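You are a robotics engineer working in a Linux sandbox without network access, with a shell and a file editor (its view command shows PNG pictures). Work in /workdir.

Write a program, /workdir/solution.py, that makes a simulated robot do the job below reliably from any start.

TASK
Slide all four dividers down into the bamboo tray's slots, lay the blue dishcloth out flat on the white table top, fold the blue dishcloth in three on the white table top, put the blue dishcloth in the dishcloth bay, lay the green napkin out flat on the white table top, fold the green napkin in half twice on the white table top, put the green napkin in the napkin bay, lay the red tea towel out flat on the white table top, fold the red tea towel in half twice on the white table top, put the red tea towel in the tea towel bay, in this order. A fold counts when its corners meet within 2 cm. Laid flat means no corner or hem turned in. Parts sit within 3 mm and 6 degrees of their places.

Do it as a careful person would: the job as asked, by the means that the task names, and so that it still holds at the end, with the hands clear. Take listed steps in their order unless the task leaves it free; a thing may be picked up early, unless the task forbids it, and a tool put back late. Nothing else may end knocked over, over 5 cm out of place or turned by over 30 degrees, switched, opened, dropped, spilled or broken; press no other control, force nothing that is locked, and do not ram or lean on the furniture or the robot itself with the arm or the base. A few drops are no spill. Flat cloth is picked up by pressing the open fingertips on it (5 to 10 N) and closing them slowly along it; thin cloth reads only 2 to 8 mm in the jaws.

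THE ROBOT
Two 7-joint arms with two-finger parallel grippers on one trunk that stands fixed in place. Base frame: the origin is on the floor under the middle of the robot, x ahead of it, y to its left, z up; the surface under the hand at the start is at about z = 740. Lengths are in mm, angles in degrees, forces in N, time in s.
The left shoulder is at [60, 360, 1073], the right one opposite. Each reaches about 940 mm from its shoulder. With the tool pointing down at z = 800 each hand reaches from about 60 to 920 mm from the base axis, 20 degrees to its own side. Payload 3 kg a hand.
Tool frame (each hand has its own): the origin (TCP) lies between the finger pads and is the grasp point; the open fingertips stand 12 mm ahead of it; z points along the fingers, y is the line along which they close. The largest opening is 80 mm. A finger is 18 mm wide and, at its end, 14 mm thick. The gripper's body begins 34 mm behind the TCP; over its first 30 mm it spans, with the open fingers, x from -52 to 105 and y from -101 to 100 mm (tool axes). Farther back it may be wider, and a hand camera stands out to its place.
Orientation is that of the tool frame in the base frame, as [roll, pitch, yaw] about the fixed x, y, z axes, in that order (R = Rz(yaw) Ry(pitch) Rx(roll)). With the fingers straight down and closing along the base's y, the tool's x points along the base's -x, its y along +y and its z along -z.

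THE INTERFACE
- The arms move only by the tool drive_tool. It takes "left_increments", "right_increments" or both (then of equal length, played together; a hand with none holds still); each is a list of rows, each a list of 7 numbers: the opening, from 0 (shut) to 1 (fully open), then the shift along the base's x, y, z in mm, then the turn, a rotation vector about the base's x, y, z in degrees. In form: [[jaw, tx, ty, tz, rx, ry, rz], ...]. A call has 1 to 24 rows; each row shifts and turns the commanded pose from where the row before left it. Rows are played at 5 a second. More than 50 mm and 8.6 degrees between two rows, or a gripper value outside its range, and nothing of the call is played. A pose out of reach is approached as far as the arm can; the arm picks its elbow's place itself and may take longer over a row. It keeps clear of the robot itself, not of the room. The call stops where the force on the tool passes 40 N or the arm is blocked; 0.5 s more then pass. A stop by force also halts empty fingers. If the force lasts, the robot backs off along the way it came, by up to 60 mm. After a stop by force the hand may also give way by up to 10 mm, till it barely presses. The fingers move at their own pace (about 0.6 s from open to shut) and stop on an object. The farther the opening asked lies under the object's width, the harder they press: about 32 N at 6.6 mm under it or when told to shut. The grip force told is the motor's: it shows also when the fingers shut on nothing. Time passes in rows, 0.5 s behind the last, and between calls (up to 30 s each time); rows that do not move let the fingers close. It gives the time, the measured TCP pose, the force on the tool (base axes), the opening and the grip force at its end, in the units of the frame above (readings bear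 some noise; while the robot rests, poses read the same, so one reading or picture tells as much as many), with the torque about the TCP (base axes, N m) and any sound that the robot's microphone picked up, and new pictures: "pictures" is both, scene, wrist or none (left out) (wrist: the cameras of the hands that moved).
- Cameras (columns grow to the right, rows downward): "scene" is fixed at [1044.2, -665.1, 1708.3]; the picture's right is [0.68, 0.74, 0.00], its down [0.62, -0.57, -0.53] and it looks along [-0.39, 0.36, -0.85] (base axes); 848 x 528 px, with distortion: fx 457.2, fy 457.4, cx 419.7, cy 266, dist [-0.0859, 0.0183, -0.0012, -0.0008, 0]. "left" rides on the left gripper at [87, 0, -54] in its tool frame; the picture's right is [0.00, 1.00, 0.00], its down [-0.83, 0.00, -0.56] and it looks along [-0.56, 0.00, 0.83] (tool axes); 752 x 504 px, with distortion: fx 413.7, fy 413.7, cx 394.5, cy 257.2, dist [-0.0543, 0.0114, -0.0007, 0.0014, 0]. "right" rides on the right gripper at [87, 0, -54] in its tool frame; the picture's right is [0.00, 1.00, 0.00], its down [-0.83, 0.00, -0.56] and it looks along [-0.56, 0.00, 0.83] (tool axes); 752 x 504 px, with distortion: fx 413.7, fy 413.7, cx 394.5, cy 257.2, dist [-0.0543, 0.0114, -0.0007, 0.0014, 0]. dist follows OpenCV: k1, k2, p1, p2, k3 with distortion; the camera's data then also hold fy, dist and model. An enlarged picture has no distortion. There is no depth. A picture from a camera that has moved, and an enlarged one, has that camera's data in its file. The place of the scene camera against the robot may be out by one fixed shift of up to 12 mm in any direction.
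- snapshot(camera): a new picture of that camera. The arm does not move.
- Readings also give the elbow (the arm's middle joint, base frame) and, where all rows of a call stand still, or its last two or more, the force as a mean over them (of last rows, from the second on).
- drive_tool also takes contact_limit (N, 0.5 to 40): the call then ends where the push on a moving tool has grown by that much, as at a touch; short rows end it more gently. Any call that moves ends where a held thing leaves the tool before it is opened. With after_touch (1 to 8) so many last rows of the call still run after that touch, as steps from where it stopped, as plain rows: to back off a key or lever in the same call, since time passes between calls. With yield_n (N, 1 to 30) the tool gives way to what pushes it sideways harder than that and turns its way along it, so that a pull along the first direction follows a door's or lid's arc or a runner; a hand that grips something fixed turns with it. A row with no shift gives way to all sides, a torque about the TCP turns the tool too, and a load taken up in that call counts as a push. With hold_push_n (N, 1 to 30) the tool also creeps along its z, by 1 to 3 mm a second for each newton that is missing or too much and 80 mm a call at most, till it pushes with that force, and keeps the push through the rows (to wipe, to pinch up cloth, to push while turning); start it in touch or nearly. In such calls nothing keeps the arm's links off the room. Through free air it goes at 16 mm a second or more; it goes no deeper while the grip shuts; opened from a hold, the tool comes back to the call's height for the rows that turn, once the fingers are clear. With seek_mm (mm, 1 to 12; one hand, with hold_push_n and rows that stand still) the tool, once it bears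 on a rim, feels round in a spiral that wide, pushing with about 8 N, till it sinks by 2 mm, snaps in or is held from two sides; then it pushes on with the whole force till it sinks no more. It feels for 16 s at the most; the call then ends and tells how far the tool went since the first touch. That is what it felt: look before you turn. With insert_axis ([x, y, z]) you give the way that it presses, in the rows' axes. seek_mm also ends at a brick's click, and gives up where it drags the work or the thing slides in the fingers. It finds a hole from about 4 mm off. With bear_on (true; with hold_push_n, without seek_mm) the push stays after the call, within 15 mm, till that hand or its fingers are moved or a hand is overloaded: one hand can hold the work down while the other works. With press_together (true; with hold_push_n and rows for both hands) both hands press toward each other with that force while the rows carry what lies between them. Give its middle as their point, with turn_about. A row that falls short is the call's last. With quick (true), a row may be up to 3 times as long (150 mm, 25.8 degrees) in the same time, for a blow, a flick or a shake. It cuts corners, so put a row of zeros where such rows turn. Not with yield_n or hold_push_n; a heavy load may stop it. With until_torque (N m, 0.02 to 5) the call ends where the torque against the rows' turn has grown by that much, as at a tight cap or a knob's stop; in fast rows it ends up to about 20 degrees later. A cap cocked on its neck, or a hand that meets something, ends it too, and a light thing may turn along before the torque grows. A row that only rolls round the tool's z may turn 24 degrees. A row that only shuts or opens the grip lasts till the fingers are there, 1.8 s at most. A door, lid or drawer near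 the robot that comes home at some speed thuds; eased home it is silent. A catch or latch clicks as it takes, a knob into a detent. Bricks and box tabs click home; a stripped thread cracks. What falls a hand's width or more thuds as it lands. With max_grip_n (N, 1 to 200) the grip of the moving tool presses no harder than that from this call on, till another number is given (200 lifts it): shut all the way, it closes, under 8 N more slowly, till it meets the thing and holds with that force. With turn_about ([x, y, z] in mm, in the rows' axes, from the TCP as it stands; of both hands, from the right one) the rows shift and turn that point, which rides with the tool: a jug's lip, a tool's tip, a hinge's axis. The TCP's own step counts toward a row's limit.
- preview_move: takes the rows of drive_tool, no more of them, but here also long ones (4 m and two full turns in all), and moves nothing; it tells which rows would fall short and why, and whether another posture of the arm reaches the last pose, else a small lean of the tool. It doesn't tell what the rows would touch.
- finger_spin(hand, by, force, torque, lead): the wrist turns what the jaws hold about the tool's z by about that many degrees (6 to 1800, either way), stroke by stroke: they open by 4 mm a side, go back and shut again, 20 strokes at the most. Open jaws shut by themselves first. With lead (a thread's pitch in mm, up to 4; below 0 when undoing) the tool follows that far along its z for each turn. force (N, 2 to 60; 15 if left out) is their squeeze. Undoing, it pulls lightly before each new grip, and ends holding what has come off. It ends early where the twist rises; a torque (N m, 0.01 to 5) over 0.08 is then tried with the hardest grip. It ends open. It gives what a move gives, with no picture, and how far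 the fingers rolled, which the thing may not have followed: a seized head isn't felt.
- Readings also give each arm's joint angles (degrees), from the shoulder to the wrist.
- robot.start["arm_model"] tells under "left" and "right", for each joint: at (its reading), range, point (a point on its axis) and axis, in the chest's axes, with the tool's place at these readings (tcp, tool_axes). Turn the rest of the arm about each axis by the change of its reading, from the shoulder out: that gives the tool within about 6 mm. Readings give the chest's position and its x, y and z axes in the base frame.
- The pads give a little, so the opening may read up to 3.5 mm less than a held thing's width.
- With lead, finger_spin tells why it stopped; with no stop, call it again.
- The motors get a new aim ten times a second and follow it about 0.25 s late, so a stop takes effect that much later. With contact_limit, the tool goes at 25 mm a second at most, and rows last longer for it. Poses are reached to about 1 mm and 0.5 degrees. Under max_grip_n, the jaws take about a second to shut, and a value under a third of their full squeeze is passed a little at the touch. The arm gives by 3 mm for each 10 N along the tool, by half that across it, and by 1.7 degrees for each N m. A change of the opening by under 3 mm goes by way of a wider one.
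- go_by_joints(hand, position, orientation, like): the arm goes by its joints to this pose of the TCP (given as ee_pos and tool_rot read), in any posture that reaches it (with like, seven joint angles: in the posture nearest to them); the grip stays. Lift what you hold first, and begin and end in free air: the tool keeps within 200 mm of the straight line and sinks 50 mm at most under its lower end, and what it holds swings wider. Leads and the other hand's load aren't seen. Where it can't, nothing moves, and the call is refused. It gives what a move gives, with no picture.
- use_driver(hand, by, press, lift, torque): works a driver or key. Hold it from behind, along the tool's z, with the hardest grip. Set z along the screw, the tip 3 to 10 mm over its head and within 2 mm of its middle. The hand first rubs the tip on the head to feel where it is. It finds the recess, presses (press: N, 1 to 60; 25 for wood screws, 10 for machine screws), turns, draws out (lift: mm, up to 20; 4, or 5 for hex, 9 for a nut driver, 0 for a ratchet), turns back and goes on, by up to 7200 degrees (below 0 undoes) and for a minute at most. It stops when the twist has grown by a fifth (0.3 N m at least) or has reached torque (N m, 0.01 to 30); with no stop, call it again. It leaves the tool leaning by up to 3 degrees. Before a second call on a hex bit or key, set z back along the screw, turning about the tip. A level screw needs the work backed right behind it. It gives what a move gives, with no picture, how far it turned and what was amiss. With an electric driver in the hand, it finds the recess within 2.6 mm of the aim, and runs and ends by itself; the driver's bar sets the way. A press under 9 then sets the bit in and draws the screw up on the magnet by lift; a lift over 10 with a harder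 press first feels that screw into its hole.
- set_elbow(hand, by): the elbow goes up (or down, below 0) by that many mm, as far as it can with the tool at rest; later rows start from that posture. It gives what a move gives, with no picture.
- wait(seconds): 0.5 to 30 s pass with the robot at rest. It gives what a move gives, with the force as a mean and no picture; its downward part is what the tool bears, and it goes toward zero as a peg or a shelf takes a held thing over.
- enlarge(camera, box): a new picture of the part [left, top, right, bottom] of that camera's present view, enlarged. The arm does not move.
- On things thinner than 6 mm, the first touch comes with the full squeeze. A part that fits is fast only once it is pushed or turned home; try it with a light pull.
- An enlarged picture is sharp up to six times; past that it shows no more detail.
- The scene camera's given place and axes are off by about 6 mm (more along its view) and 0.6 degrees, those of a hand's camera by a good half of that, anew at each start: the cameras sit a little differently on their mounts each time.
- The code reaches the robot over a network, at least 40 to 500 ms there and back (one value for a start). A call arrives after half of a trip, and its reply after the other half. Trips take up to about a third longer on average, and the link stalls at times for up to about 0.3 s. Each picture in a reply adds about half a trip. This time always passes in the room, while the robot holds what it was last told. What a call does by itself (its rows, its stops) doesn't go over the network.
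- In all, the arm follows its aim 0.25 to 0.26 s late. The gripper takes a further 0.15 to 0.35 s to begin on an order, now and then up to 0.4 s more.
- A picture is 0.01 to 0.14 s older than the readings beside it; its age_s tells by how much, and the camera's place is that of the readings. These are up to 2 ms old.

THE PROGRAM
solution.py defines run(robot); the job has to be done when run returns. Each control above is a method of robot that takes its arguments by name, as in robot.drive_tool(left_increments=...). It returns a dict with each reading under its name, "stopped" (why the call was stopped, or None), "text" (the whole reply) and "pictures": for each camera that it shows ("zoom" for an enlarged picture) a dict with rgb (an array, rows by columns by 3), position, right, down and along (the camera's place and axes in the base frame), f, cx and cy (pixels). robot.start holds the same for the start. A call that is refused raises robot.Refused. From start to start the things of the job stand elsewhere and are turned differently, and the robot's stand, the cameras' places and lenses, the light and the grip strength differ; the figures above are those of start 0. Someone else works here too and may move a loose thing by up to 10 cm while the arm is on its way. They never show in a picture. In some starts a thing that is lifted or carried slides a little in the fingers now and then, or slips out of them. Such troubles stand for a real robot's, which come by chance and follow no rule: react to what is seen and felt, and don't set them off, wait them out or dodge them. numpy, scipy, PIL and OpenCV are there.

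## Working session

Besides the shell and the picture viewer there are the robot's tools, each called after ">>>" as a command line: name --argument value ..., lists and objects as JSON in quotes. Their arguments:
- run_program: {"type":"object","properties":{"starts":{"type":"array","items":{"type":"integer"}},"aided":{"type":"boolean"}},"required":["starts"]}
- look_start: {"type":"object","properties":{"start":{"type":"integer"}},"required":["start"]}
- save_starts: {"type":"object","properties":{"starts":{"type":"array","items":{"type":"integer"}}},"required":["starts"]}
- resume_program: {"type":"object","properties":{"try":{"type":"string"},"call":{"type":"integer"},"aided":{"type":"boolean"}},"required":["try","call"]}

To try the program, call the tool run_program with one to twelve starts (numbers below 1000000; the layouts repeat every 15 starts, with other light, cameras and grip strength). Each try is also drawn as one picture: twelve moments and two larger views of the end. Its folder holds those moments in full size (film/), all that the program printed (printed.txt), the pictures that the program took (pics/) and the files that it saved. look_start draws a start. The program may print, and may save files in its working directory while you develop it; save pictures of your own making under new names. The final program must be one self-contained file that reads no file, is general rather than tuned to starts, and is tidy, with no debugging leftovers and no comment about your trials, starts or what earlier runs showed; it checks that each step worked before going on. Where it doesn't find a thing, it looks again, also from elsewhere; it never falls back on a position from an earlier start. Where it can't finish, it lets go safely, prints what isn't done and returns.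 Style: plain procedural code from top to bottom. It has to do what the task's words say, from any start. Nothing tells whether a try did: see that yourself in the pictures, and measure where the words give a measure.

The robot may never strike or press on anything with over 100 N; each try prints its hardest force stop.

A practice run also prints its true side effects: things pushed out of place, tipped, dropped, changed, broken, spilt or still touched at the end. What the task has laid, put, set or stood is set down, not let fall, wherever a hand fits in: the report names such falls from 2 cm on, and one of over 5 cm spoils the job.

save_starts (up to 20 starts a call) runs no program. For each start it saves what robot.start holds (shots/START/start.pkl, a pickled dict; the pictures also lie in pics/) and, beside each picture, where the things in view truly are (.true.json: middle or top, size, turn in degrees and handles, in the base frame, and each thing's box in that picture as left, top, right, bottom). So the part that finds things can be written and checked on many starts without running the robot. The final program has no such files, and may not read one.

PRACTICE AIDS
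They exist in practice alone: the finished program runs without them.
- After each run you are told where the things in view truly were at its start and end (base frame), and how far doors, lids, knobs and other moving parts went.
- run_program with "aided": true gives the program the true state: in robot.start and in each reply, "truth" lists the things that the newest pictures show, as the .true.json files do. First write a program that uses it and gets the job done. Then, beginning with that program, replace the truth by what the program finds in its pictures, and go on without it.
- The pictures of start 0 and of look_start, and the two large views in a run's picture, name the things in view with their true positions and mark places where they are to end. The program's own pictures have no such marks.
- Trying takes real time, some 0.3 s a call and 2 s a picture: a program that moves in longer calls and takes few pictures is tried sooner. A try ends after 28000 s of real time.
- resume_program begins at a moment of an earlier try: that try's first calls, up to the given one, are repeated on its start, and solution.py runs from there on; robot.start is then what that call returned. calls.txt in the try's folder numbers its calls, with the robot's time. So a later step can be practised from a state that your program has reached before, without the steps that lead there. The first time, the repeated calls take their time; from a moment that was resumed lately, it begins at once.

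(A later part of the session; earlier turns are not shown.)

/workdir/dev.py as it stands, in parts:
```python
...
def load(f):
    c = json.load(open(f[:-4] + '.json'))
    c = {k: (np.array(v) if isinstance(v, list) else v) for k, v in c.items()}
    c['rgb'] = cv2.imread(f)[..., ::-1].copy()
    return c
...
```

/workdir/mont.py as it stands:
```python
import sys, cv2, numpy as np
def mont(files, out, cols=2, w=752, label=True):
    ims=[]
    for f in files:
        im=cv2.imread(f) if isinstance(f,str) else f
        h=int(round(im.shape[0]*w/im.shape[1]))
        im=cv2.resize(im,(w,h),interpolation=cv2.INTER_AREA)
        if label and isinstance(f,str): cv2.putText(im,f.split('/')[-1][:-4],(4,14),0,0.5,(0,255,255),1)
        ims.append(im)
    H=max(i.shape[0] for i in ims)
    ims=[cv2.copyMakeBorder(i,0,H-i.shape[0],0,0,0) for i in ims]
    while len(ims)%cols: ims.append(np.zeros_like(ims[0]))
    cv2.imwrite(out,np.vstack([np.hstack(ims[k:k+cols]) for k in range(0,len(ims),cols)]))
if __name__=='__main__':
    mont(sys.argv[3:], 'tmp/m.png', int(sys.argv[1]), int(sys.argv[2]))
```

```bash
cd /workdir && grep -h probe runs/011_start57/notes.txt | cut -c1-330; grep -n -A7 "^\[\|^26[3-8] " runs/031_start99/calls.log | grep "^26[3-8]" | cut -c1-620 | head -8
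```

```text
[25] probe 90 0 0 0 296.0 every row is in reach
[26] probe 90 15 0 0 301.0 every row is in reach
[27] probe 90 0 90 0 304.0 every row is in reach
[28] probe 90 0 45 -45 300.0 every row is in reach
[29] probe 90 0 90 90 300.0 every row is in reach
[30] probe 10 0 0 0 299.0 every row is in reach
[31] probe 170 0 0 0 209.0 left hand would fall short: row 11, 12, 13, 14, 15, 16, 17, 18, 19, 20, 21, 22 (row 11: the arm is stretched; short by 6.0 mm and 0.0 degrees; no clear posture reaches the last pose from here)
[32] probe 45 0 0 0 299.0 every row is in reach
263:263 real 1314 sim 580.5 drive_tool rows 14 {'quick': True} | l [661.8, 52.8, 864.6] [178.4, 3.2, 157.8] f [0.4, -0.5, -0.1] w 45.1 j [12, 36, 16, 100, -17, 43, 16] || stops so far: 3, the hardest at 40 N ## left hand out of reach, approached as far as the arm can: row 13 (row 13: the arm would meet the other arm; short by 11.0 mm and 6.0 degrees)
264:264 real 1317 sim 581.4 drive_tool rows 3 {} | l [661.9, 52.9, 865.0] [178.4, 3.3, 157.7] f [0.2, 0.0, 0.6] w 45.1 j [12, 36, 17, 100, -17, 43, 16] || stops so far: 3, the hardest at 40 N ## left hand out of reach, approached as far as the arm can: row 1 (row 1: the arm would meet the other arm; short by 9.0 mm and 6.0 degrees)
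265:265 real 1320 sim 582.3 drive_tool rows 3 {} | l [661.9, 52.9, 864.9] [178.4, 3.3, 157.7] f [-0.8, -0.4, 1.3] w 45.1 j [12, 36, 17, 100, -17, 43, 16] || stops so far: 3, the hardest at 40 N ## left hand out of reach, approached as far as the arm can: row 1 (row 1: the arm would meet the other arm; short by 10.0 mm and 6.0 degrees)
266:266 real 1325 sim 583.6 drive_tool rows 5 {} | l [662.2, 53.1, 863.8] [178.4, 3.3, 158.2] f [-0.2, 0.7, 0.2] w 42.0 j [13, 37, 16, 100, -17, 42, 16] || stops so far: 3, the hardest at 40 N ## left hand out of reach, approached as far as the arm can: row 1 (row 1: the arm would meet the other arm; short by 25.0 mm and 6.0 degrees)
267:267 real 1329 sim 584.5 drive_tool rows 5 {} | l [662.2, 53.1, 863.8] [178.4, 3.3, 158.2] f [-0.4, -0.2, 0.6] w 42.0 j [13, 37, 16, 100, -17, 42, 16] || stops so far: 3, the hardest at 40 N ## left hand out of reach, approached as far as the arm can: row 1 (row 1: the arm would meet the other arm; short by 27.0 mm and 6.0 degrees)
268:268 real 1332 sim 585.4 drive_tool rows 5 {} | l [662.2, 53.1, 863.8] [178.4, 3.3, 158.2] f [-0.4, 0.5, -0.1] w 42.0 j [13, 37, 16, 100, -17, 42, 16] || stops so far: 3, the hardest at 40 N ## left hand out of reach, approached as far as the arm can: row 1 (row 1: the arm would meet the other arm; short by 26.0 mm and 6.0 degrees)
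```

```bash
cd /workdir && sed -n '/CLOTH/,$p' runs/031_start102/notes.txt | grep -v " short \| watch " | cut -c1-170 | tail -14; R=runs/031_start; python3 mont.py 4 440 ${R}102/f*.png ${R}99/r{19,20,21}.png ${R}100/r0{4,8,9}.png ${R}103/r{04,09,10,12}.png ${R}105/r{04,05,18,19}.png
```

```text
[158 325] shot 7 partner (34, 42) 1.08 area 30153 at [719.3 -44.6] [169.9 359.9 169.9 359.9] [ 84.2 127.1]
[162 332] shot 8 take (18, 60) 0.49 area 30553 at [719.8 -45. ] [170.4 358.9 170.4 358.9] [ 84.8 126.1]
[166 344] pinch {'left': [60, 755.8, 5.9], 'right': [60, 758.0, 4.5]}
[169 351] stretched 191 204 [4.4, 3.9] stopped in row 5 (right hand): the force on the tool changed by as muc
[175 361] shot 9 draw 0.67 area 42156 at [538.6 -61. ] [164.2 249.2 178.8 241.8] [4.7 5. ]
[179 371] drawn {'left': array([147.6,   2. ,   0. ]), 'right': array([150.,  -2.,   0.])} None
[181 376] shot 10 crumpled > flat area 62306 at [646.1 -59.6] [250.4 249.4 249.4 248.8] [2.7 3.9]
[185 392] pinch {'left': [42, 756.5, 3.9], 'right': [42, 756.8, 5.3]}
[189 401] shot 11 flat > crumpled area 24168 at [566.7 -52.2] [ 83.6 260.4 107.8 252.6] [7.3 8.5]
[190 404] shot 12 take (18, 60) 0.40 area 24691 at [569.3 -52.9] [ 87.8 257.8 110.3 250.6] [6.2 6.7]
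[194 420] pinch {'left': [60, 758.2, 4.6], 'right': [60, 755.3, 7.8]}
[197 426] stretched 219 216 [4.4, 7.1] stopped in row 3 (right hand): the force on the tool changed by as muc
[207 453] RESULT crumpled
[208 456] tray [ 751.3 -555.5    0.1] 172
```

View /workdir/tmp/m.png

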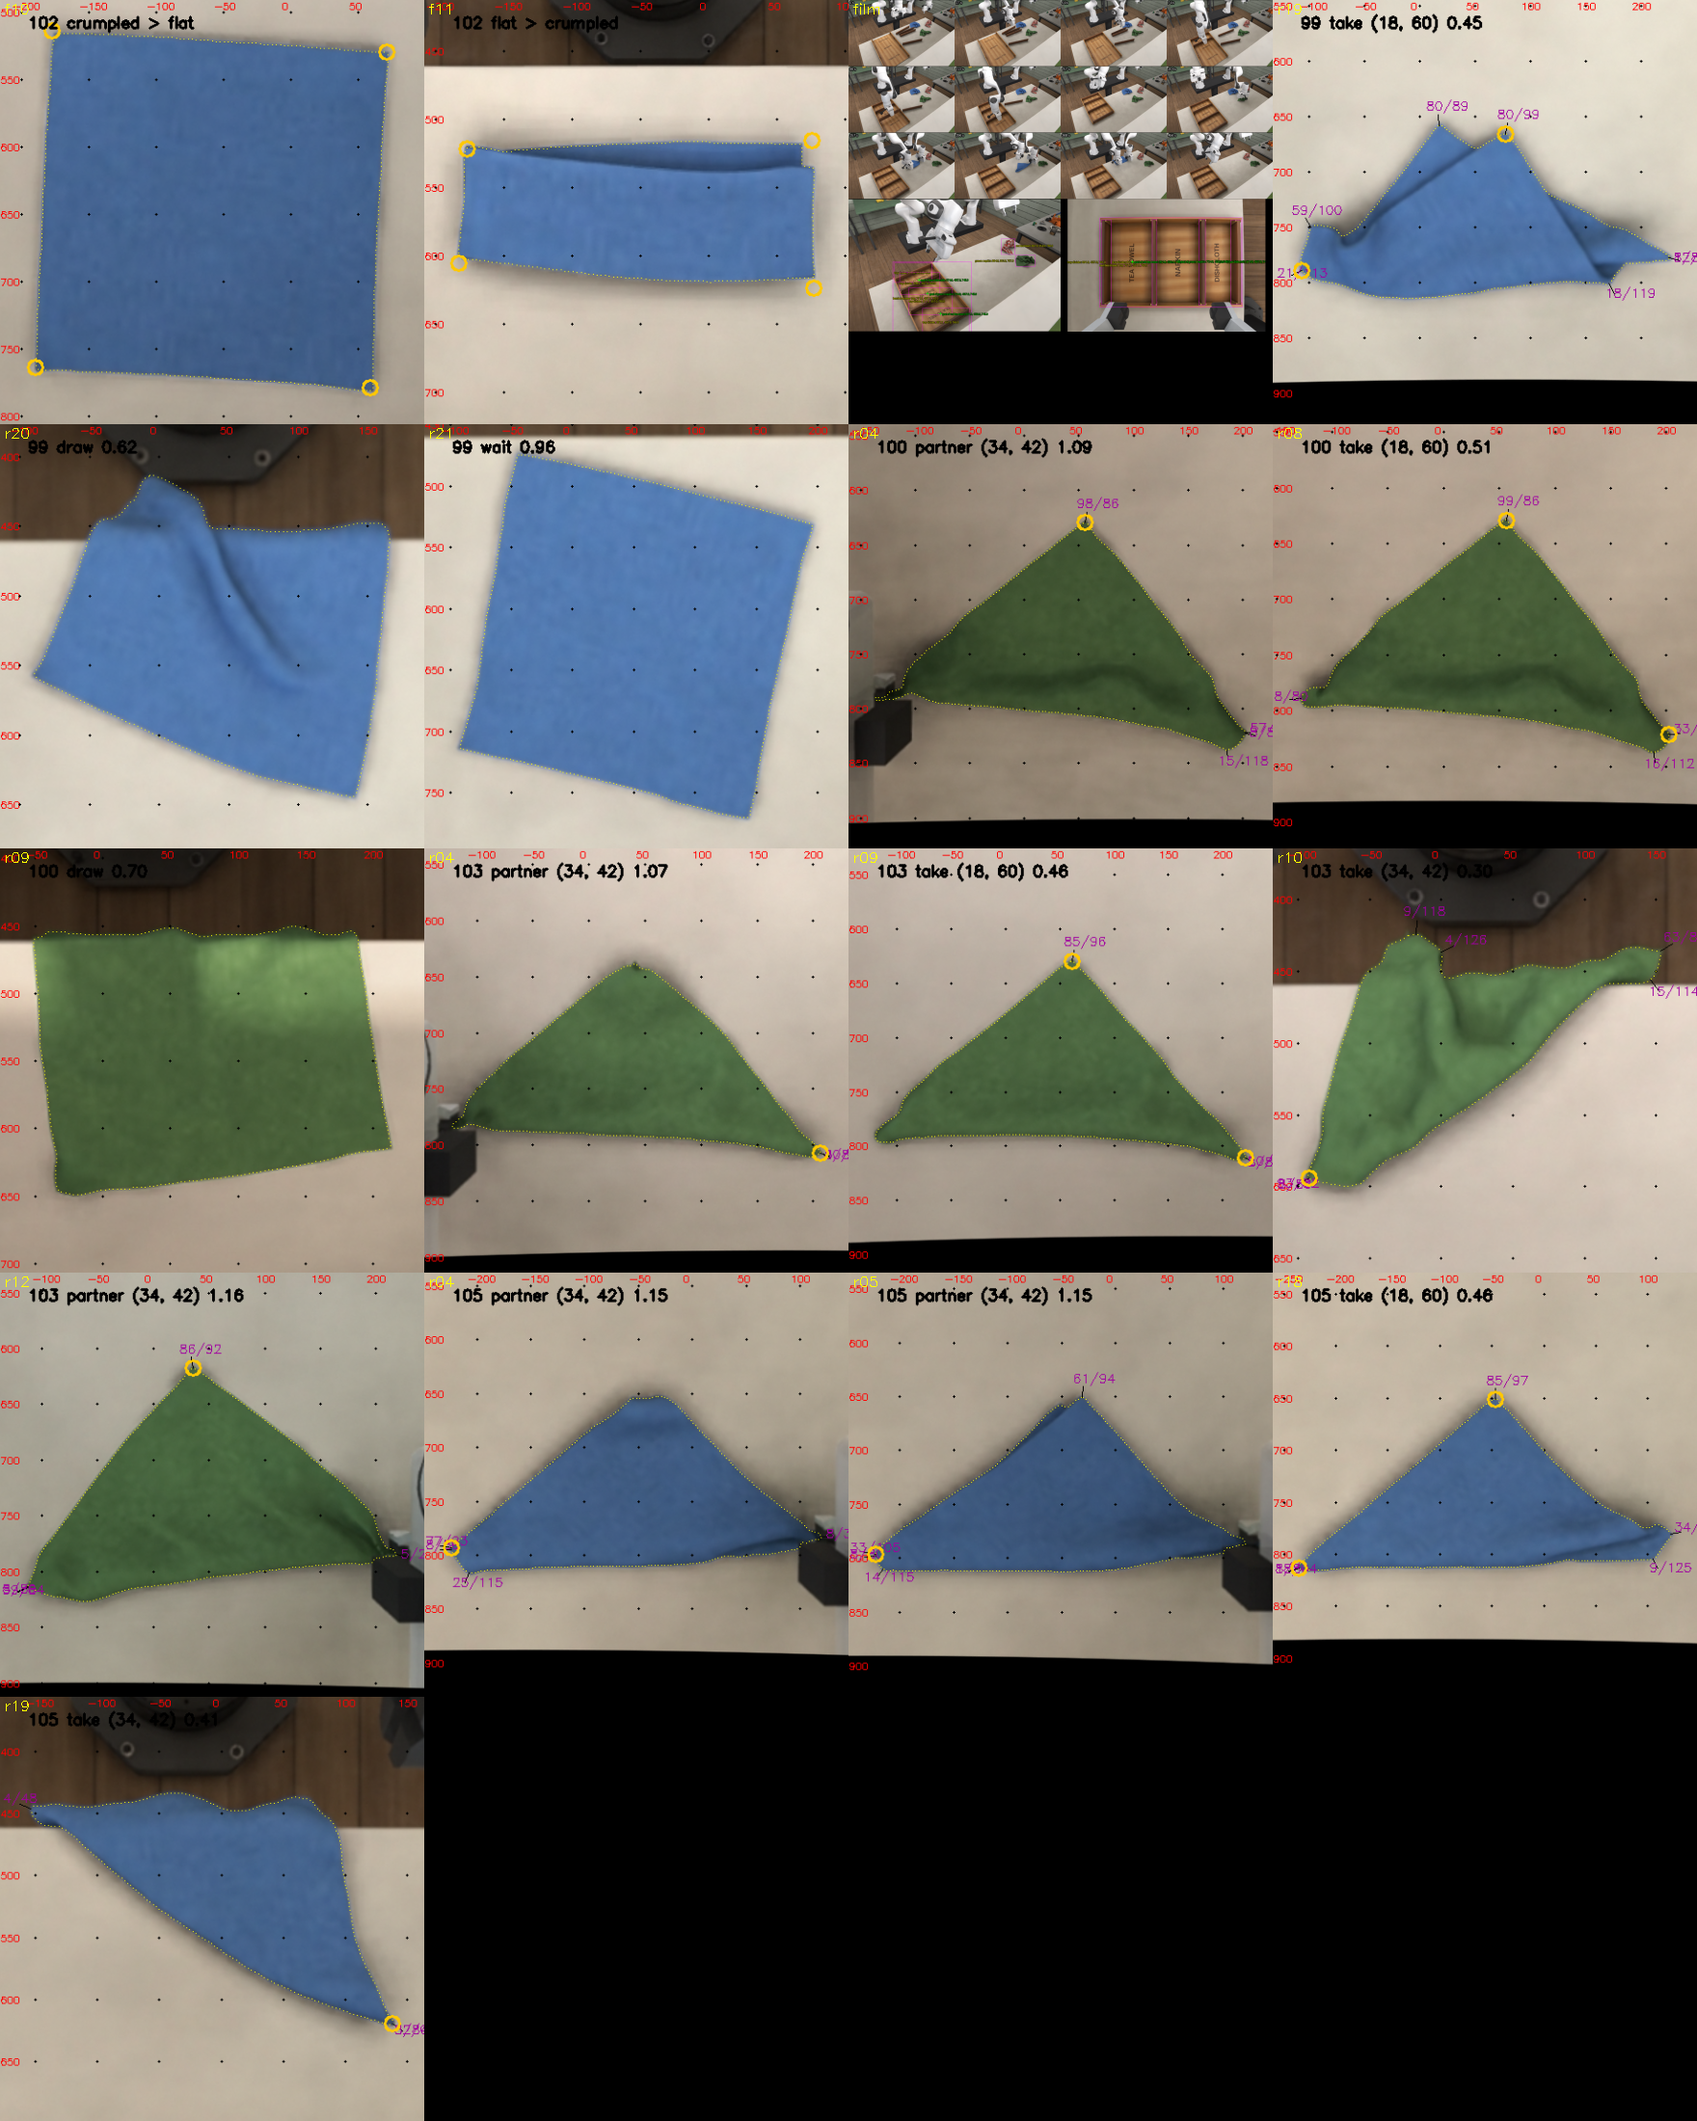

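```bash
cd /workdir && for d in runs/029_* runs/030_* runs/031_*; do echo -n "$(basename $d): "; grep -h " insert " $d/notes.txt | sed 's/\[ /[/; s/.*insert //' | awk -F'[][]' '{printf "%s[%s] ", $1,$2}'; echo; done; grep -B1 -A5 "^14 real" runs/031_start96/calls.log | cut -c1-260; ls runs | tail -50 | tr '\n' ' '
```

```text
029_start89: 
030_start95: 
031_start100: 0 [-12.5 -17.3  -1.2] 1 [-7.7 -14.9   0.4] 2 [-16.  -20.6  21.9] 2 [-15.7 -19.6  21.5] 2 [-15.  -18.8  20.2] 2 [-11.2 -17.1   0.3] 3 [-15.  -18.4  22.6] 3 [-9.4 -14.5   1.3] 
031_start101: 0 [-11.7 -16.3  -0.1] 1 [-11.2 -16.8  -0.6] 2 [-11.  -17.6   0.3] 3 [-15.  -19.5  -2. ] 
031_start102: 0 [-12.9 -17.8  -1.1] 1 [-10.2 -12.7   1. ] 2 [-10.3 -14.7  -0.2] 3 [-12.9 -18.5  -0.8] 
031_start103: 0 [-11.9 -17.3   0.5] 1 [-11.2 -16.6   0.3] 2 [-10.4 -16.5   1.2] 3 [-11.9 -18.1   0.1] 
031_start104: 0 [-11.2 -17.1  -0.1] 1 [-12.1 -18.8  -0.3] 2 [-10.2 -14.5   0.1] 3 [-11.3 -17.7   0.9] 
031_start105: 0 [-9.7 -12.5   0.5] 1 [-7.7 -10.2   1. ] 2 [-10.9 -17.8   1. ] 3 [-10.7 -12.9  -0.3] 
031_start106: 0 [-10.5 -15.1  -1.2] 1 [-9.3 -14.6   1.9] 2 [-14.4 -20.7   0. ] 3 [-9.5 -15.2   0. ] 
031_start107: 0 [-10.9 -16.9   0.2] 1 [-12.4 -13.6  21. ] 1 [-6.9 -9.5  0.1] 2 [-12.4 -18.4   0.3] 3 [-11.9 -14.   21.5] 3 [-12.2 -18.2   0.1] 
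031_start96: 0 [-9.1 -11.2  24. ] 0 [-11.7 -16.8   0.1] 1 [-11.4 -17.9  -0.4] 2 [-8.9 -14.1   0.2] 3 [-11.8 -13.4  20.1] 
031_start97: 0 [-9.7 -13.   -0.7] 1 [-11.8 -17.7   0. ] 2 [-10.9 -16.   -0.1] 3 [-10.6 -12.8  21.4] 3 [-12.1 -17.6   0.2] 
031_start98: 0 [-11.  -15.8  -0.3] 1 [-8.7 -11.3   0.3] 2 [-14.2 -17.4  21.5] 2 [-13.9 -19.   21.8] 2 [-10.4 -17.    0.4] 3 [-14.4 -18.8  21.6] 
031_start99: 0 [-13.  -15.   23.1] 0 [-12.7 -18.   -1.6] 1 [-10.2 -11.9  24.4] 1 [-14.7 -16.1  18.7] 1 [-13.6 -14.9  21.1] 1 [-9.6 -11.3  21.4] 1 [-14.2 -15.   18.9] 1 [-7.4 -8.7 24.3] 1 [-9.7 -11.2  18.5] 1 [-7.5 -9.2  2.3] 2 [-13.2 -20.   -1.3] 3 [-11.1 -16.6   1.2] 
13 real 70 sim 33.1 drive_tool rows 1 {} | r [544.8, -111.7, 776.8] [179.9, -0.1, -90.5] f [0.18, 0.08, 0.37] w 11.5 j [32, 30, -4, 127, 5, 23, -66]
14 real 73 sim 34.6 drive_tool rows 4 {} | r [542.6, -111.1, 843.4] [179.9, -0.2, -90.5] f [-0.3, 0.3, -0.6] w 11.5 j [33, 21, -5, 129, 3, 31, -65]
15 real 79 sim 37.7 drive_tool rows 12 {} | r [503.7, -461.3, 826.9] [-165.1, -0.9, -90.0] f [0.7, 0.4, -1.8] w 11.5 j [-13, 14, 6, 152, 35, -1, -132]
16 real 91 sim 43.2 drive_tool rows 24 {'hold_push_n': 3} | r [495.1, -453.2, 817.8] [-165.0, -1.4, -89.7] f [0.9, -0.2, 1.6] w 11.5 j [-16, 15, 10, 153, 36, -4, -133]
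17 real 96 sim 44.8 drive_tool rows 5 {'hold_push_n': 3} | r [505.3, -453.5, 815.7] [-179.7, -0.7, -90.1] f [0.2, 0.4, 1.4] w 11.5 j [10, 16, -19, 146, 14, 20, -111]
18 real 99 sim 46.3 drive_tool rows 9 {'contact_limit': 8} | r [504.7, -453.0, 805.0] [-179.8, -0.7, -89.7] f [0.1, -0.2, 1.4] w 11.5 j [9, 18, -18, 145, 15, 18, -112] || stopped in row 4 (right hand): the force on the tool changed by as much as was asked; the
19 real 106 sim 49.4 drive_tool rows 12 {} | r [545.1, -111.1, 865.0] [179.9, 0.2, -90.6] f [-0.4, -0.5, -0.7] w 11.5 j [36, 18, -8, 128, 5, 34, -66]
015_start72 015_start73 015_start74 015_start75 015_start76 015_start77 015_start78 015_start79 015_start80 015_start81 015_start82 015_start83 016_start82 017_start82 018_start82 019_start82 020_start82 021_start82 022_start82 023_start82 024_start82 025_start82 026_start82 027_start84 027_start85 027_start86 027_start87 027_start88 027_start89 027_start90 027_start91 027_start92 027_start93 027_start94 027_start95 028_start90 029_start89 030_start95 031_start100 031_start101 031_start102 031_start103 031_start104 031_start105 031_start106 031_start107 031_start96 031_start97 031_start98 031_start99 
```

```bash
cd /workdir && cat > tmp/jam.py <<'E'
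import re,glob,json,numpy as np
for d in sorted(glob.glob('runs/031_*'),key=lambda s:int(s.split('start')[1])):
    k=int(d.split('start')[1]); T={}
    for f in glob.glob(f'shots/{k%15}/pics/*.true.json'):
        t=json.load(open(f)); t=t if isinstance(t,list) else t.get('things',t)
        for e in t: T[(e['name'],tuple(np.round(e['centre'])))]=e
    divs=[e for (n,_),e in T.items() if n=='tray divider']; tray=[e for (n,_),e in T.items() if 'tray' in n and 'divider' not in n]
    L=open(d+'/notes.txt').read().split('DIVIDERS')[0].split('\n'); log={int(l.split()[0]):l for l in open(d+'/calls.log')}
    num=lambda s:np.array(re.findall(r'-?\d+\.?\d*',s),float)
    print(k, 'true tray',tray[0]['centre'][:2] if tray else None, L[0][19:140])
    last=None;pend=None
    for l in L:
        if '] tray ' in l:
            t=num(l.split('tray')[1])[:3]
            if pend: print('   ',pend,'tray moved',np.round(t-last,1)); pend=None
            last=t
        if '] pick ' in l:
            p=num(l.split('pick')[1])[:3]; e=min(divs,key=lambda e:np.hypot(*(np.array(e['centre'][:2])-p[:2])))
            err=np.round(p[:2]-e['centre'][:2],1)
        if '] insert ' in l:
            n=int(l[1:].split()[0]); v=num(l.split('insert')[1])
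            fs=[re.search(r'r \[.*?\] \[(.*?)\] f \[(.*?)\]',log[m]).groups() for m in (n-2,n-1,n)]
            pend='%s n%d %s pickerr %s f %s'%('JAM' if v[3]>4 else 'ok ',v[0],v[1:4],err,' | '.join(f[1] for f in fs))
E
python3 tmp/jam.py | cut -c1-200
```

```text
Traceback (most recent call last):
  File "/workdir/tmp/jam.py", line 6, in <module>
    for e in t: T[(e['name'],tuple(np.round(e['centre'])))]=e
                                            ~^^^^^^^^^^
KeyError: 'centre'
```

```bash
cd /workdir && python3 -c "
import json,glob
t=json.load(open(glob.glob('shots/6/pics/*scene.true.json')[0])); print(json.dumps(t)[:1800])"
```

```text
{"time_s": 0.0, "things": [{"name": "tray divider", "centre": [546.0, -111.0, 760.0], "size": [299.0, 12.0, 41.0], "yaw": -90.0, "tilt": 0, "foot_top_z": [740.0, 781.0], "box": [328, 238, 489, 270]}, {"name": "tray divider", "centre": [592.0, -90.0, 760.0], "size": [299.0, 12.0, 41.0], "yaw": -86.0, "tilt": 0, "foot_top_z": [740.0, 781.0], "box": [341, 250, 503, 293]}, {"name": "tray divider", "centre": [672.0, -117.0, 760.0], "size": [299.0, 12.0, 41.0], "yaw": 106.0, "tilt": 0, "foot_top_z": [740.0, 781.0], "box": [331, 273, 492, 344]}, {"name": "tray divider", "centre": [787.0, -122.0, 760.0], "size": [299.0, 12.0, 41.0], "yaw": 94.0, "tilt": 0, "foot_top_z": [740.0, 781.0], "box": [328, 340, 509, 389]}, {"name": "blue dishcloth", "centre": [570.0, 202.0, 756.0], "corners": [[480.0, 253.0, 743.0], [445.0, 196.0, 759.0], [623.0, 90.0, 743.0], [648.0, 268.0, 745.0]], "top_z": 794.0, "box": [521, 201, 620, 288]}, {"name": "white table top", "top": [820.0, -100.0, 740.0], "size": [1380.0, 700.0], "yaw": -90.0}, {"name": "dishcloth bay", "top": [575.0, -455.0, 745.0], "size": [296.0, 115.0], "yaw": -90.0}, {"name": "green napkin",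 "centre": [791.0, 194.0, 757.0], "corners": [[851.0, 306.0, 741.0], [712.0, 178.0, 774.0], [782.0, 69.0, 741.0], [851.0, 306.0, 741.0]], "top_z": 796.0, "box": [531, 303, 678, 381]}, {"name": "napkin bay", "top": [725.0, -455.0, 745.0], "size": [296.0, 161.0], "yaw": -90.0}, {"name": "red tea towel", "centre": [682.0, 435.0, 761.0], "corners": [[697.0, 561.0, 748.0], [662.0, 301.0, 751.0], [685.0, 297.0, 748.0], [727.0, 555.0, 741.0]], "top_z": 810.0, "box": [635, 251, 777, 312]}, {"name": "tea towel bay", "top": [902.0, -455.0, 745.0], "size": [296.0, 168.0], "yaw": -90.0}, {"name": "bamboo drawer tray", "centre": [752.0, -455.0, 763.0], "size"
```

```bash
cd /workdir && sed -i "s/for e in t: T\[/for e in [e for e in t if 'centre' in e]: T[/" tmp/jam.py && python3 tmp/jam.py | cut -c1-200
```

```text
96 true tray [752.0, -455.0]  751.6 -455.4  740.    -0.1    0.     0. ] 405 [ 2.   3.4  1.1  0.2  0.1 -0.2] [0.27, 0.01] 460.0
    JAM n0 [ -9.1 -11.2  24. ] pickerr [-1.3 -0.5] f 0.9, -0.2, 1.6 | 0.2, 0.4, 1.4 | 0.1, -0.2, 1.4 tray moved [-0.2  5.7 -1.1]
    ok  n0 [-11.7 -16.8   0.1] pickerr [-1.9 -1. ] f 4.9, -1.0, 3.0 | -0.2, 0.3, -0.3 | -1.4, 0.2, 1.3 tray moved [-1.8  1.3  0. ]
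    ok  n1 [-11.4 -17.9  -0.4] pickerr [-0.9 -1.2] f 3.6, 0.7, 1.1 | -0.1, 0.5, -1.3 | 0.2, -0.8, 0.0 tray moved [-1.8  1.5 -0.1]
    ok  n2 [ -8.9 -14.1   0.2] pickerr [-1.1 -0.9] f 5.9, -0.3, 2.8 | 2.4, -0.3, 0.4 | 0.3, 0.4, 0.4 tray moved [-1.6  2.5  0.2]
    JAM n3 [-11.8 -13.4  20.1] pickerr [0.5 0.7] f 2.6, -1.1, 1.4 | 0.6, 0.1, 2.1 | -0.2, 1.2, 1.0 tray moved [0.3 3.9 1.1]
97 true tray None  753.  -505.1  740.     0.     0.     0. ] 416 [-1.3 -0.4  3.   0.2  0.1  0. ] [0.2, 0.01] 462.0
    ok  n0 [ -9.7 -13.   -0.7] pickerr [1.  1.2] f 4.7, 0.6, 4.1 | 3.3, 0.3, -1.8 | -1.2, 0.7, 1.7 tray moved [0.8 0.  0.1]
    ok  n1 [-11.8 -17.7   0. ] pickerr [ 0.5 -1. ] f 4.9, -0.2, 0.7 | -0.4, -0.2, -0.2 | -0.6, -0.3, 0.0 tray moved [ 1.2  1.7 -0.1]
    ok  n2 [-10.9 -16.   -0.1] pickerr [1.1 0. ] f 4.8, 1.5, 1.1 | 0.6, -0.3, -0.6 | -1.0, 0.5, 0.9 tray moved [0.6 1.8 0.1]
    JAM n3 [-10.6 -12.8  21.4] pickerr [  6.7 -12.3] f 4.1, -1.4, 2.5 | 3.7, 1.5, 1.7 | 2.1, 1.1, 1.1 tray moved [0.  4.  0.9]
98 true tray None  751.9 -555.6  740.    -0.1    0.     0. ] 408 [-1.7  1.2  5.6  0.4  0.2 -0.3] [0.31, 0.01] 462.0
    ok  n0 [-11.  -15.8  -0.3] pickerr [-0.3 -0.5] f 6.4, 0.6, 4.3 | -0.1, 0.0, -1.1 | -0.4, 0.5, -0.4 tray moved [-0.7  0.9  0.1]
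    ok  n1 [ -8.7 -11.3   0.3] pickerr [24.4  1.3] f 4.6, 1.2, 3.6 | 2.5, -1.5, 1.2 | -0.4, 0.3, 0.1 tray moved [-1.8  0.6 -0.1]
    JAM n2 [-14.2 -17.4  21.5] pickerr [-0.4 -0.6] f 3.7, 1.0, 0.9 | -0.4, -0.3, 0.4 | 0.1, 0.3, 1.2 tray moved [1.1 7.7 0.8]
    JAM n2 [-13.9 -19.   21.8] pickerr [-2.   0.8] f 2.3, -0.8, -0.1 | 0.4, -0.4, -0.8 | -0.6, 0.4, 0.0 tray moved [0.6 7.6 0.7]
    ok  n2 [-10.4 -17.    0.4] pickerr [-2.7  3. ] f 5.7, -0.4, 1.2 | 1.0, 1.4, -1.2 | 0.8, -0.6, -0.2 tray moved [-0.8  1.7  0. ]
    JAM n3 [-14.4 -18.8  21.6] pickerr [44.8 -6.5] f 3.4, 0.7, 0.1 | 0.4, -0.9, 0.0 | 0.1, -0.1, 0.1 tray moved [1.  3.9 1.2]
99 true tray [752.0, -455.0]  753.  -454.4  740.     0.2    0.     0. ] 430 [-3.5  1.3  3.6  0.3  0.2 -0.1] [0.27, 0.01] 462.0
    JAM n0 [-13.  -15.   23.1] pickerr [ 0.7 -0.3] f 0.4, 1.5, 0.7 | -0.5, 0.3, 0.8 | -0.6, 0.7, -0.1 tray moved [-0.1  5.4 -1. ]
    ok  n0 [-12.7 -18.   -1.6] pickerr [0.3 1.6] f 5.0, 0.3, 0.8 | -0.6, -0.3, -0.9 | -1.3, -1.2, 0.2 tray moved [0.2 1.8 0.2]
    JAM n1 [-10.2 -11.9  24.4] pickerr [ 1.3 -0.1] f 5.0, 2.0, 3.8 | 2.8, 0.9, 2.4 | 2.3, 0.7, 0.8 tray moved [-2.8  3.2  0. ]
    JAM n1 [-14.7 -16.1  18.7] pickerr [ 0.1 -1.1] f 1.7, -0.3, 2.1 | -0.4, -0.5, 1.7 | 0.0, -0.9, 1.0 tray moved [-0.6  6.  -0.9]
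    JAM n1 [-13.6 -14.9  21.1] pickerr [ 3.9 -2.1] f 1.7, -0.1, 1.0 | -0.8, 1.2, 0.7 | -0.4, 0.7, 0.9 tray moved [-0.6  8.  -0.6]
    JAM n1 [ -9.6 -11.3  21.4] pickerr [ 5.8 -2.3] f 5.6, -0.2, 1.4 | 1.9, 1.4, 2.2 | 0.9, 0.9, 0.5 tray moved [-1.4  2.8 -0.2]
    JAM n1 [-14.2 -15.   18.9] pickerr [ 5.8 -3.3] f 1.6, 0.9, 3.1 | 0.0, -1.2, 2.0 | -0.6, 0.8, 1.4 tray moved [-0.1  7.8 -0.9]
    JAM n1 [-7.4 -8.7 24.3] pickerr [ 7.3 -6.6] f 3.7, 2.5, 3.5 | 2.2, 1.3, 3.0 | -0.1, 2.6, 1.0 tray moved [-2.5  1.7  0.1]
    JAM n1 [ -9.7 -11.2  18.5] pickerr [ 9.2 -7.2] f 5.9, 0.7, 4.0 | 4.3, -0.5, 2.2 | 2.2, 0.7, 0.1 tray moved [-4.5  4.7 -0.1]
    ok  n1 [-7.5 -9.2  2.3] pickerr [ 11.6 -10.4] f 4.5, 1.2, 4.1 | 2.7, 0.3, 2.7 | -0.9, 0.0, 1.3 tray moved [-0.6  2.1  0.1]
    ok  n2 [-13.2 -20.   -1.3] pickerr [ 1.4 -0.3] f 4.4, 0.1, 3.3 | 0.1, -0.3, 0.0 | -0.8, 0.1, 0.1 tray moved [-0.1  1.8  0.3]
100 true tray [752.0, -455.0]  751.8 -454.   740.     0.2    0.     0. ] 418 [-2.2 -4.5 -0.5 -0.  -0.1  0.1] [0.29, 0.01] 460.0
    ok  n0 [-12.5 -17.3  -1.2] pickerr [-0.6  0.9] f 4.0, -0.2, 2.1 | 1.5, -0.5, -0.8 | -0.1, -0.7, -0.8 tray moved [-1.1  0.5  0.2]
    ok  n1 [ -7.7 -14.9   0.4] pickerr [-0.2  0.3] f 3.7, -0.9, 1.9 | 0.5, -0.4, -1.3 | -2.2, 0.7, 0.5 tray moved [-1.8  1.6  0.2]
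    JAM n2 [-16.  -20.6  21.9] pickerr [-0.1  1.1] f 2.9, 0.7, 0.6 | 0.0, 0.5, -1.0 | 0.6, 0.1, 0.0 tray moved [2.  6.3 0.6]
    JAM n2 [-15.7 -19.6  21.5] pickerr [-0.8  0.7] f 1.8, 0.3, 1.0 | -0.1, -0.4, -0.1 | 0.2, -1.2, 0.4 tray moved [-0.1  9.3  1. ]
    JAM n2 [-15.  -18.8  20.2] pickerr [-1.9  1.2] f 3.2, 0.7, 0.8 | -0.6, -0.4, -0.3 | -0.1, -0.7, -0.3 tray moved [1.1 6.9 1. ]
    ok  n2 [-11.2 -17.1   0.3] pickerr [-1.4  4. ] f 5.0, -0.3, 2.0 | 2.6, 0.1, -0.8 | -0.4, -0.3, -0.7 tray moved [-1.4  1.7  0.1]
    JAM n3 [-15.  -18.4  22.6] pickerr [-10.1   9.5] f 2.8, 0.8, 0.3 | 0.0, -0.4, 0.1 | -0.2, -0.2, -0.4 tray moved [1.4 3.6 1.1]
101 true tray [752.0, -455.0]  750.8 -456.2  740.    -0.     0.     0. ] 413 [ 1.4  2.   5.1 -0.3  0.1 -0.1] [0.27, 0.01] 460.0
    ok  n0 [-11.7 -16.3  -0.1] pickerr [-1.7 -2.2] f 5.1, 0.9, 2.6 | 0.4, -0.9, -1.1 | 0.0, -0.1, 1.0 tray moved [-1.4  3.2  0.1]
    ok  n1 [-11.2 -16.8  -0.6] pickerr [ 0.3 -2.7] f 4.0, 0.0, 2.4 | 0.6, -0.6, -0.4 | -1.7, 0.7, 0.6 tray moved [-1.3  1.2 -0.1]
    ok  n2 [-11.  -17.6   0.3] pickerr [ 1.  -4.2] f 5.4, -0.7, 2.0 | 0.5, 0.1, -0.6 | -0.5, -0.2, 0.6 tray moved [-6.  -0.5  0. ]
102 true tray [752.0, -555.0]  751.7 -554.3  740.    -0.     0.     0. ] 422 [ 2.8 -1.3  1.8  0.4 -0.   0.1] [0.29, 0.01] 460.0
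    ok  n0 [-12.9 -17.8  -1.1] pickerr [-1.3  0.2] f 4.8, 0.4, 3.1 | -0.3, 0.4, -0.1 | -1.0, 0.2, 0.0 tray moved [0.1 0.8 0.2]
    ok  n1 [-10.2 -12.7   1. ] pickerr [-0.5  0.5] f 4.8, -0.3, 2.1 | 3.7, -0.6, 0.5 | 0.3, -0.5, -0.3 tray moved [-1.4  1.7 -0.1]
    ok  n2 [-10.3 -14.7  -0.2] pickerr [-1.  -0.1] f 5.6, 0.4, 4.4 | 2.4, 0.3, 0.0 | 1.0, 0.5, 0.8 tray moved [-3.1  2.2  0.2]
103 true tray [752.0, -455.0]  750.7 -454.9  740.     0.1    0.     0. ] 441 [-0.6 -1.4 -4.3  0.  -0.  -0.1] [0.28, 0.01] 460.0
    ok  n0 [-11.9 -17.3   0.5] pickerr [-1.2  0.4] f 4.7, 0.0, 2.4 | 0.5, 0.4, -1.5 | -0.8, 0.9, 0.2 tray moved [-1.5  0.7  0.1]
    ok  n1 [-11.2 -16.6   0.3] pickerr [-0.8  0.4] f 3.7, 0.9, 3.7 | 0.6, 0.8, -0.9 | -1.0, -0.1, 0.8 tray moved [-2.3  1.3  0.1]
    ok  n2 [-10.4 -16.5   1.2] pickerr [-0.9  0.2] f 4.7, 0.5, 3.9 | 1.4, 0.7, -0.9 | -0.6, -0.3, -0.8 tray moved [-2.7  2.7  0.2]
104 true tray [752.0, -455.0]  751.4 -455.2  740.     0.1    0.     0. ] 437 [-1.7 -1.8  1.7 -0.3  0.3  0.2] [0.3, 0.01] 460.0
    ok  n0 [-11.2 -17.1  -0.1] pickerr [-1.5 -0.5] f 3.4, 0.5, 3.3 | 0.4, 0.6, -0.9 | -0.7, -0.3, -0.3 tray moved [-1.1  1.3  0.1]
    ok  n1 [-12.1 -18.8  -0.3] pickerr [-0.2 -0.7] f 4.0, -0.4, 2.0 | 0.0, 0.3, -0.6 | 0.8, -1.1, -0.2 tray moved [-1.1  1.1  0.1]
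    ok  n2 [-10.2 -14.5   0.1] pickerr [-0.5 -0.3] f 3.6, 1.3, 3.1 | 2.7, -0.9, 0.1 | -0.9, 0.2, 0.7 tray moved [-2.1  1.8  0.2]
105 true tray None  752.3 -555.3  740.    -0.     0.     0. ] 447 [-0.4  1.1 -1.8 -0.3 -0.3  0.1] [0.24, 0.01] 462.0
    ok  n0 [ -9.7 -12.5   0.5] pickerr [-0.4  0.1] f 5.0, 0.4, 2.0 | 2.2, -0.5, 0.3 | 0.5, -0.2, 0.0 tray moved [-0.7  1.   0. ]
    ok  n1 [ -7.7 -10.2   1. ] pickerr [ 0.8 -0.5] f 5.5, 0.7, 4.0 | 3.4, -0.5, 0.5 | 0.6, -0.6, 0.5 tray moved [-1.1  1.7 -0.1]
    ok  n2 [-10.9 -17.8   1. ] pickerr [0.4 0.1] f 5.3, 0.5, 2.1 | 0.2, 2.5, -0.8 | -0.3, 0.5, -0.3 tray moved [-0.4  2.1  0.2]
106 true tray None  751.7 -554.   740.    -0.     0.     0. ] 434 [ 2.1 -0.6 -5.8 -0.4  0.   0.3] [0.28, 0.01] 460.0
    ok  n0 [-10.5 -15.1  -1.2] pickerr [-0.5  1.3] f 4.7, -0.7, 4.3 | 0.5, 0.2, -0.4 | -1.4, -1.6, -0.1 tray moved [-0.7  1.5  0.2]
    ok  n1 [ -9.3 -14.6   1.9] pickerr [-0.7  0.5] f 4.1, 0.8, 3.5 | 1.2, 0.0, -0.2 | 0.0, 1.5, 0.3 tray moved [-2.6  3.1 -0.2]
    ok  n2 [-14.4 -20.7   0. ] pickerr [0.4 0.1] f 4.1, 0.6, 0.8 | -0.4, -0.3, -1.2 | -0.7, 0.2, -0.2 tray moved [-1.6  2.5  0.2]
107 true tray None  751.7 -554.2  740.     0.1    0.     0. ] 440 [-1.9 -2.6 -5.4  0.2  0.4  0.1] [0.28, 0.01] 460.0
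    ok  n0 [-10.9 -16.9   0.2] pickerr [-0.7  0.6] f 5.0, 0.0, 2.6 | -1.5, -0.8, -1.1 | -1.9, -1.1, 0.2 tray moved [0.4 1.7 0.1]
    JAM n1 [-12.4 -13.6  21. ] pickerr [-0.1  1.3] f 0.2, 0.7, 1.6 | -0.7, -0.1, 0.2 | -0.1, 0.6, 0.8 tray moved [-1.2  7.4 -0.8]
    ok  n1 [-6.9 -9.5  0.1] pickerr [-1.4  0.6] f 3.3, 0.4, 2.4 | 2.8, 0.0, 1.0 | 0.1, 0.1, -0.6 tray moved [-0.8  1.1  0. ]
    ok  n2 [-12.4 -18.4   0.3] pickerr [0.  0.2] f 5.3, 0.5, 1.3 | 0.2, 1.3, -0.9 | -0.8, 0.3, -0.4 tray moved [-1.5  1.3  0.2]
    JAM n3 [-11.9 -14.   21.5] pickerr [13.5 54.6] f 4.2, -0.9, 2.6 | 0.0, 0.3, 0.3 | -0.9, 0.8, 0.2 tray moved [0.3 4.1 1.2]
```

```bash
cd /workdir && R=runs/031_start; python3 mont.py 4 440 ${R}98/r0{8,9}.png ${R}107/r{04,05,11,12,14,15}.png ${R}104/r{04,05,14,15}.png
```

```text
(no output)
```

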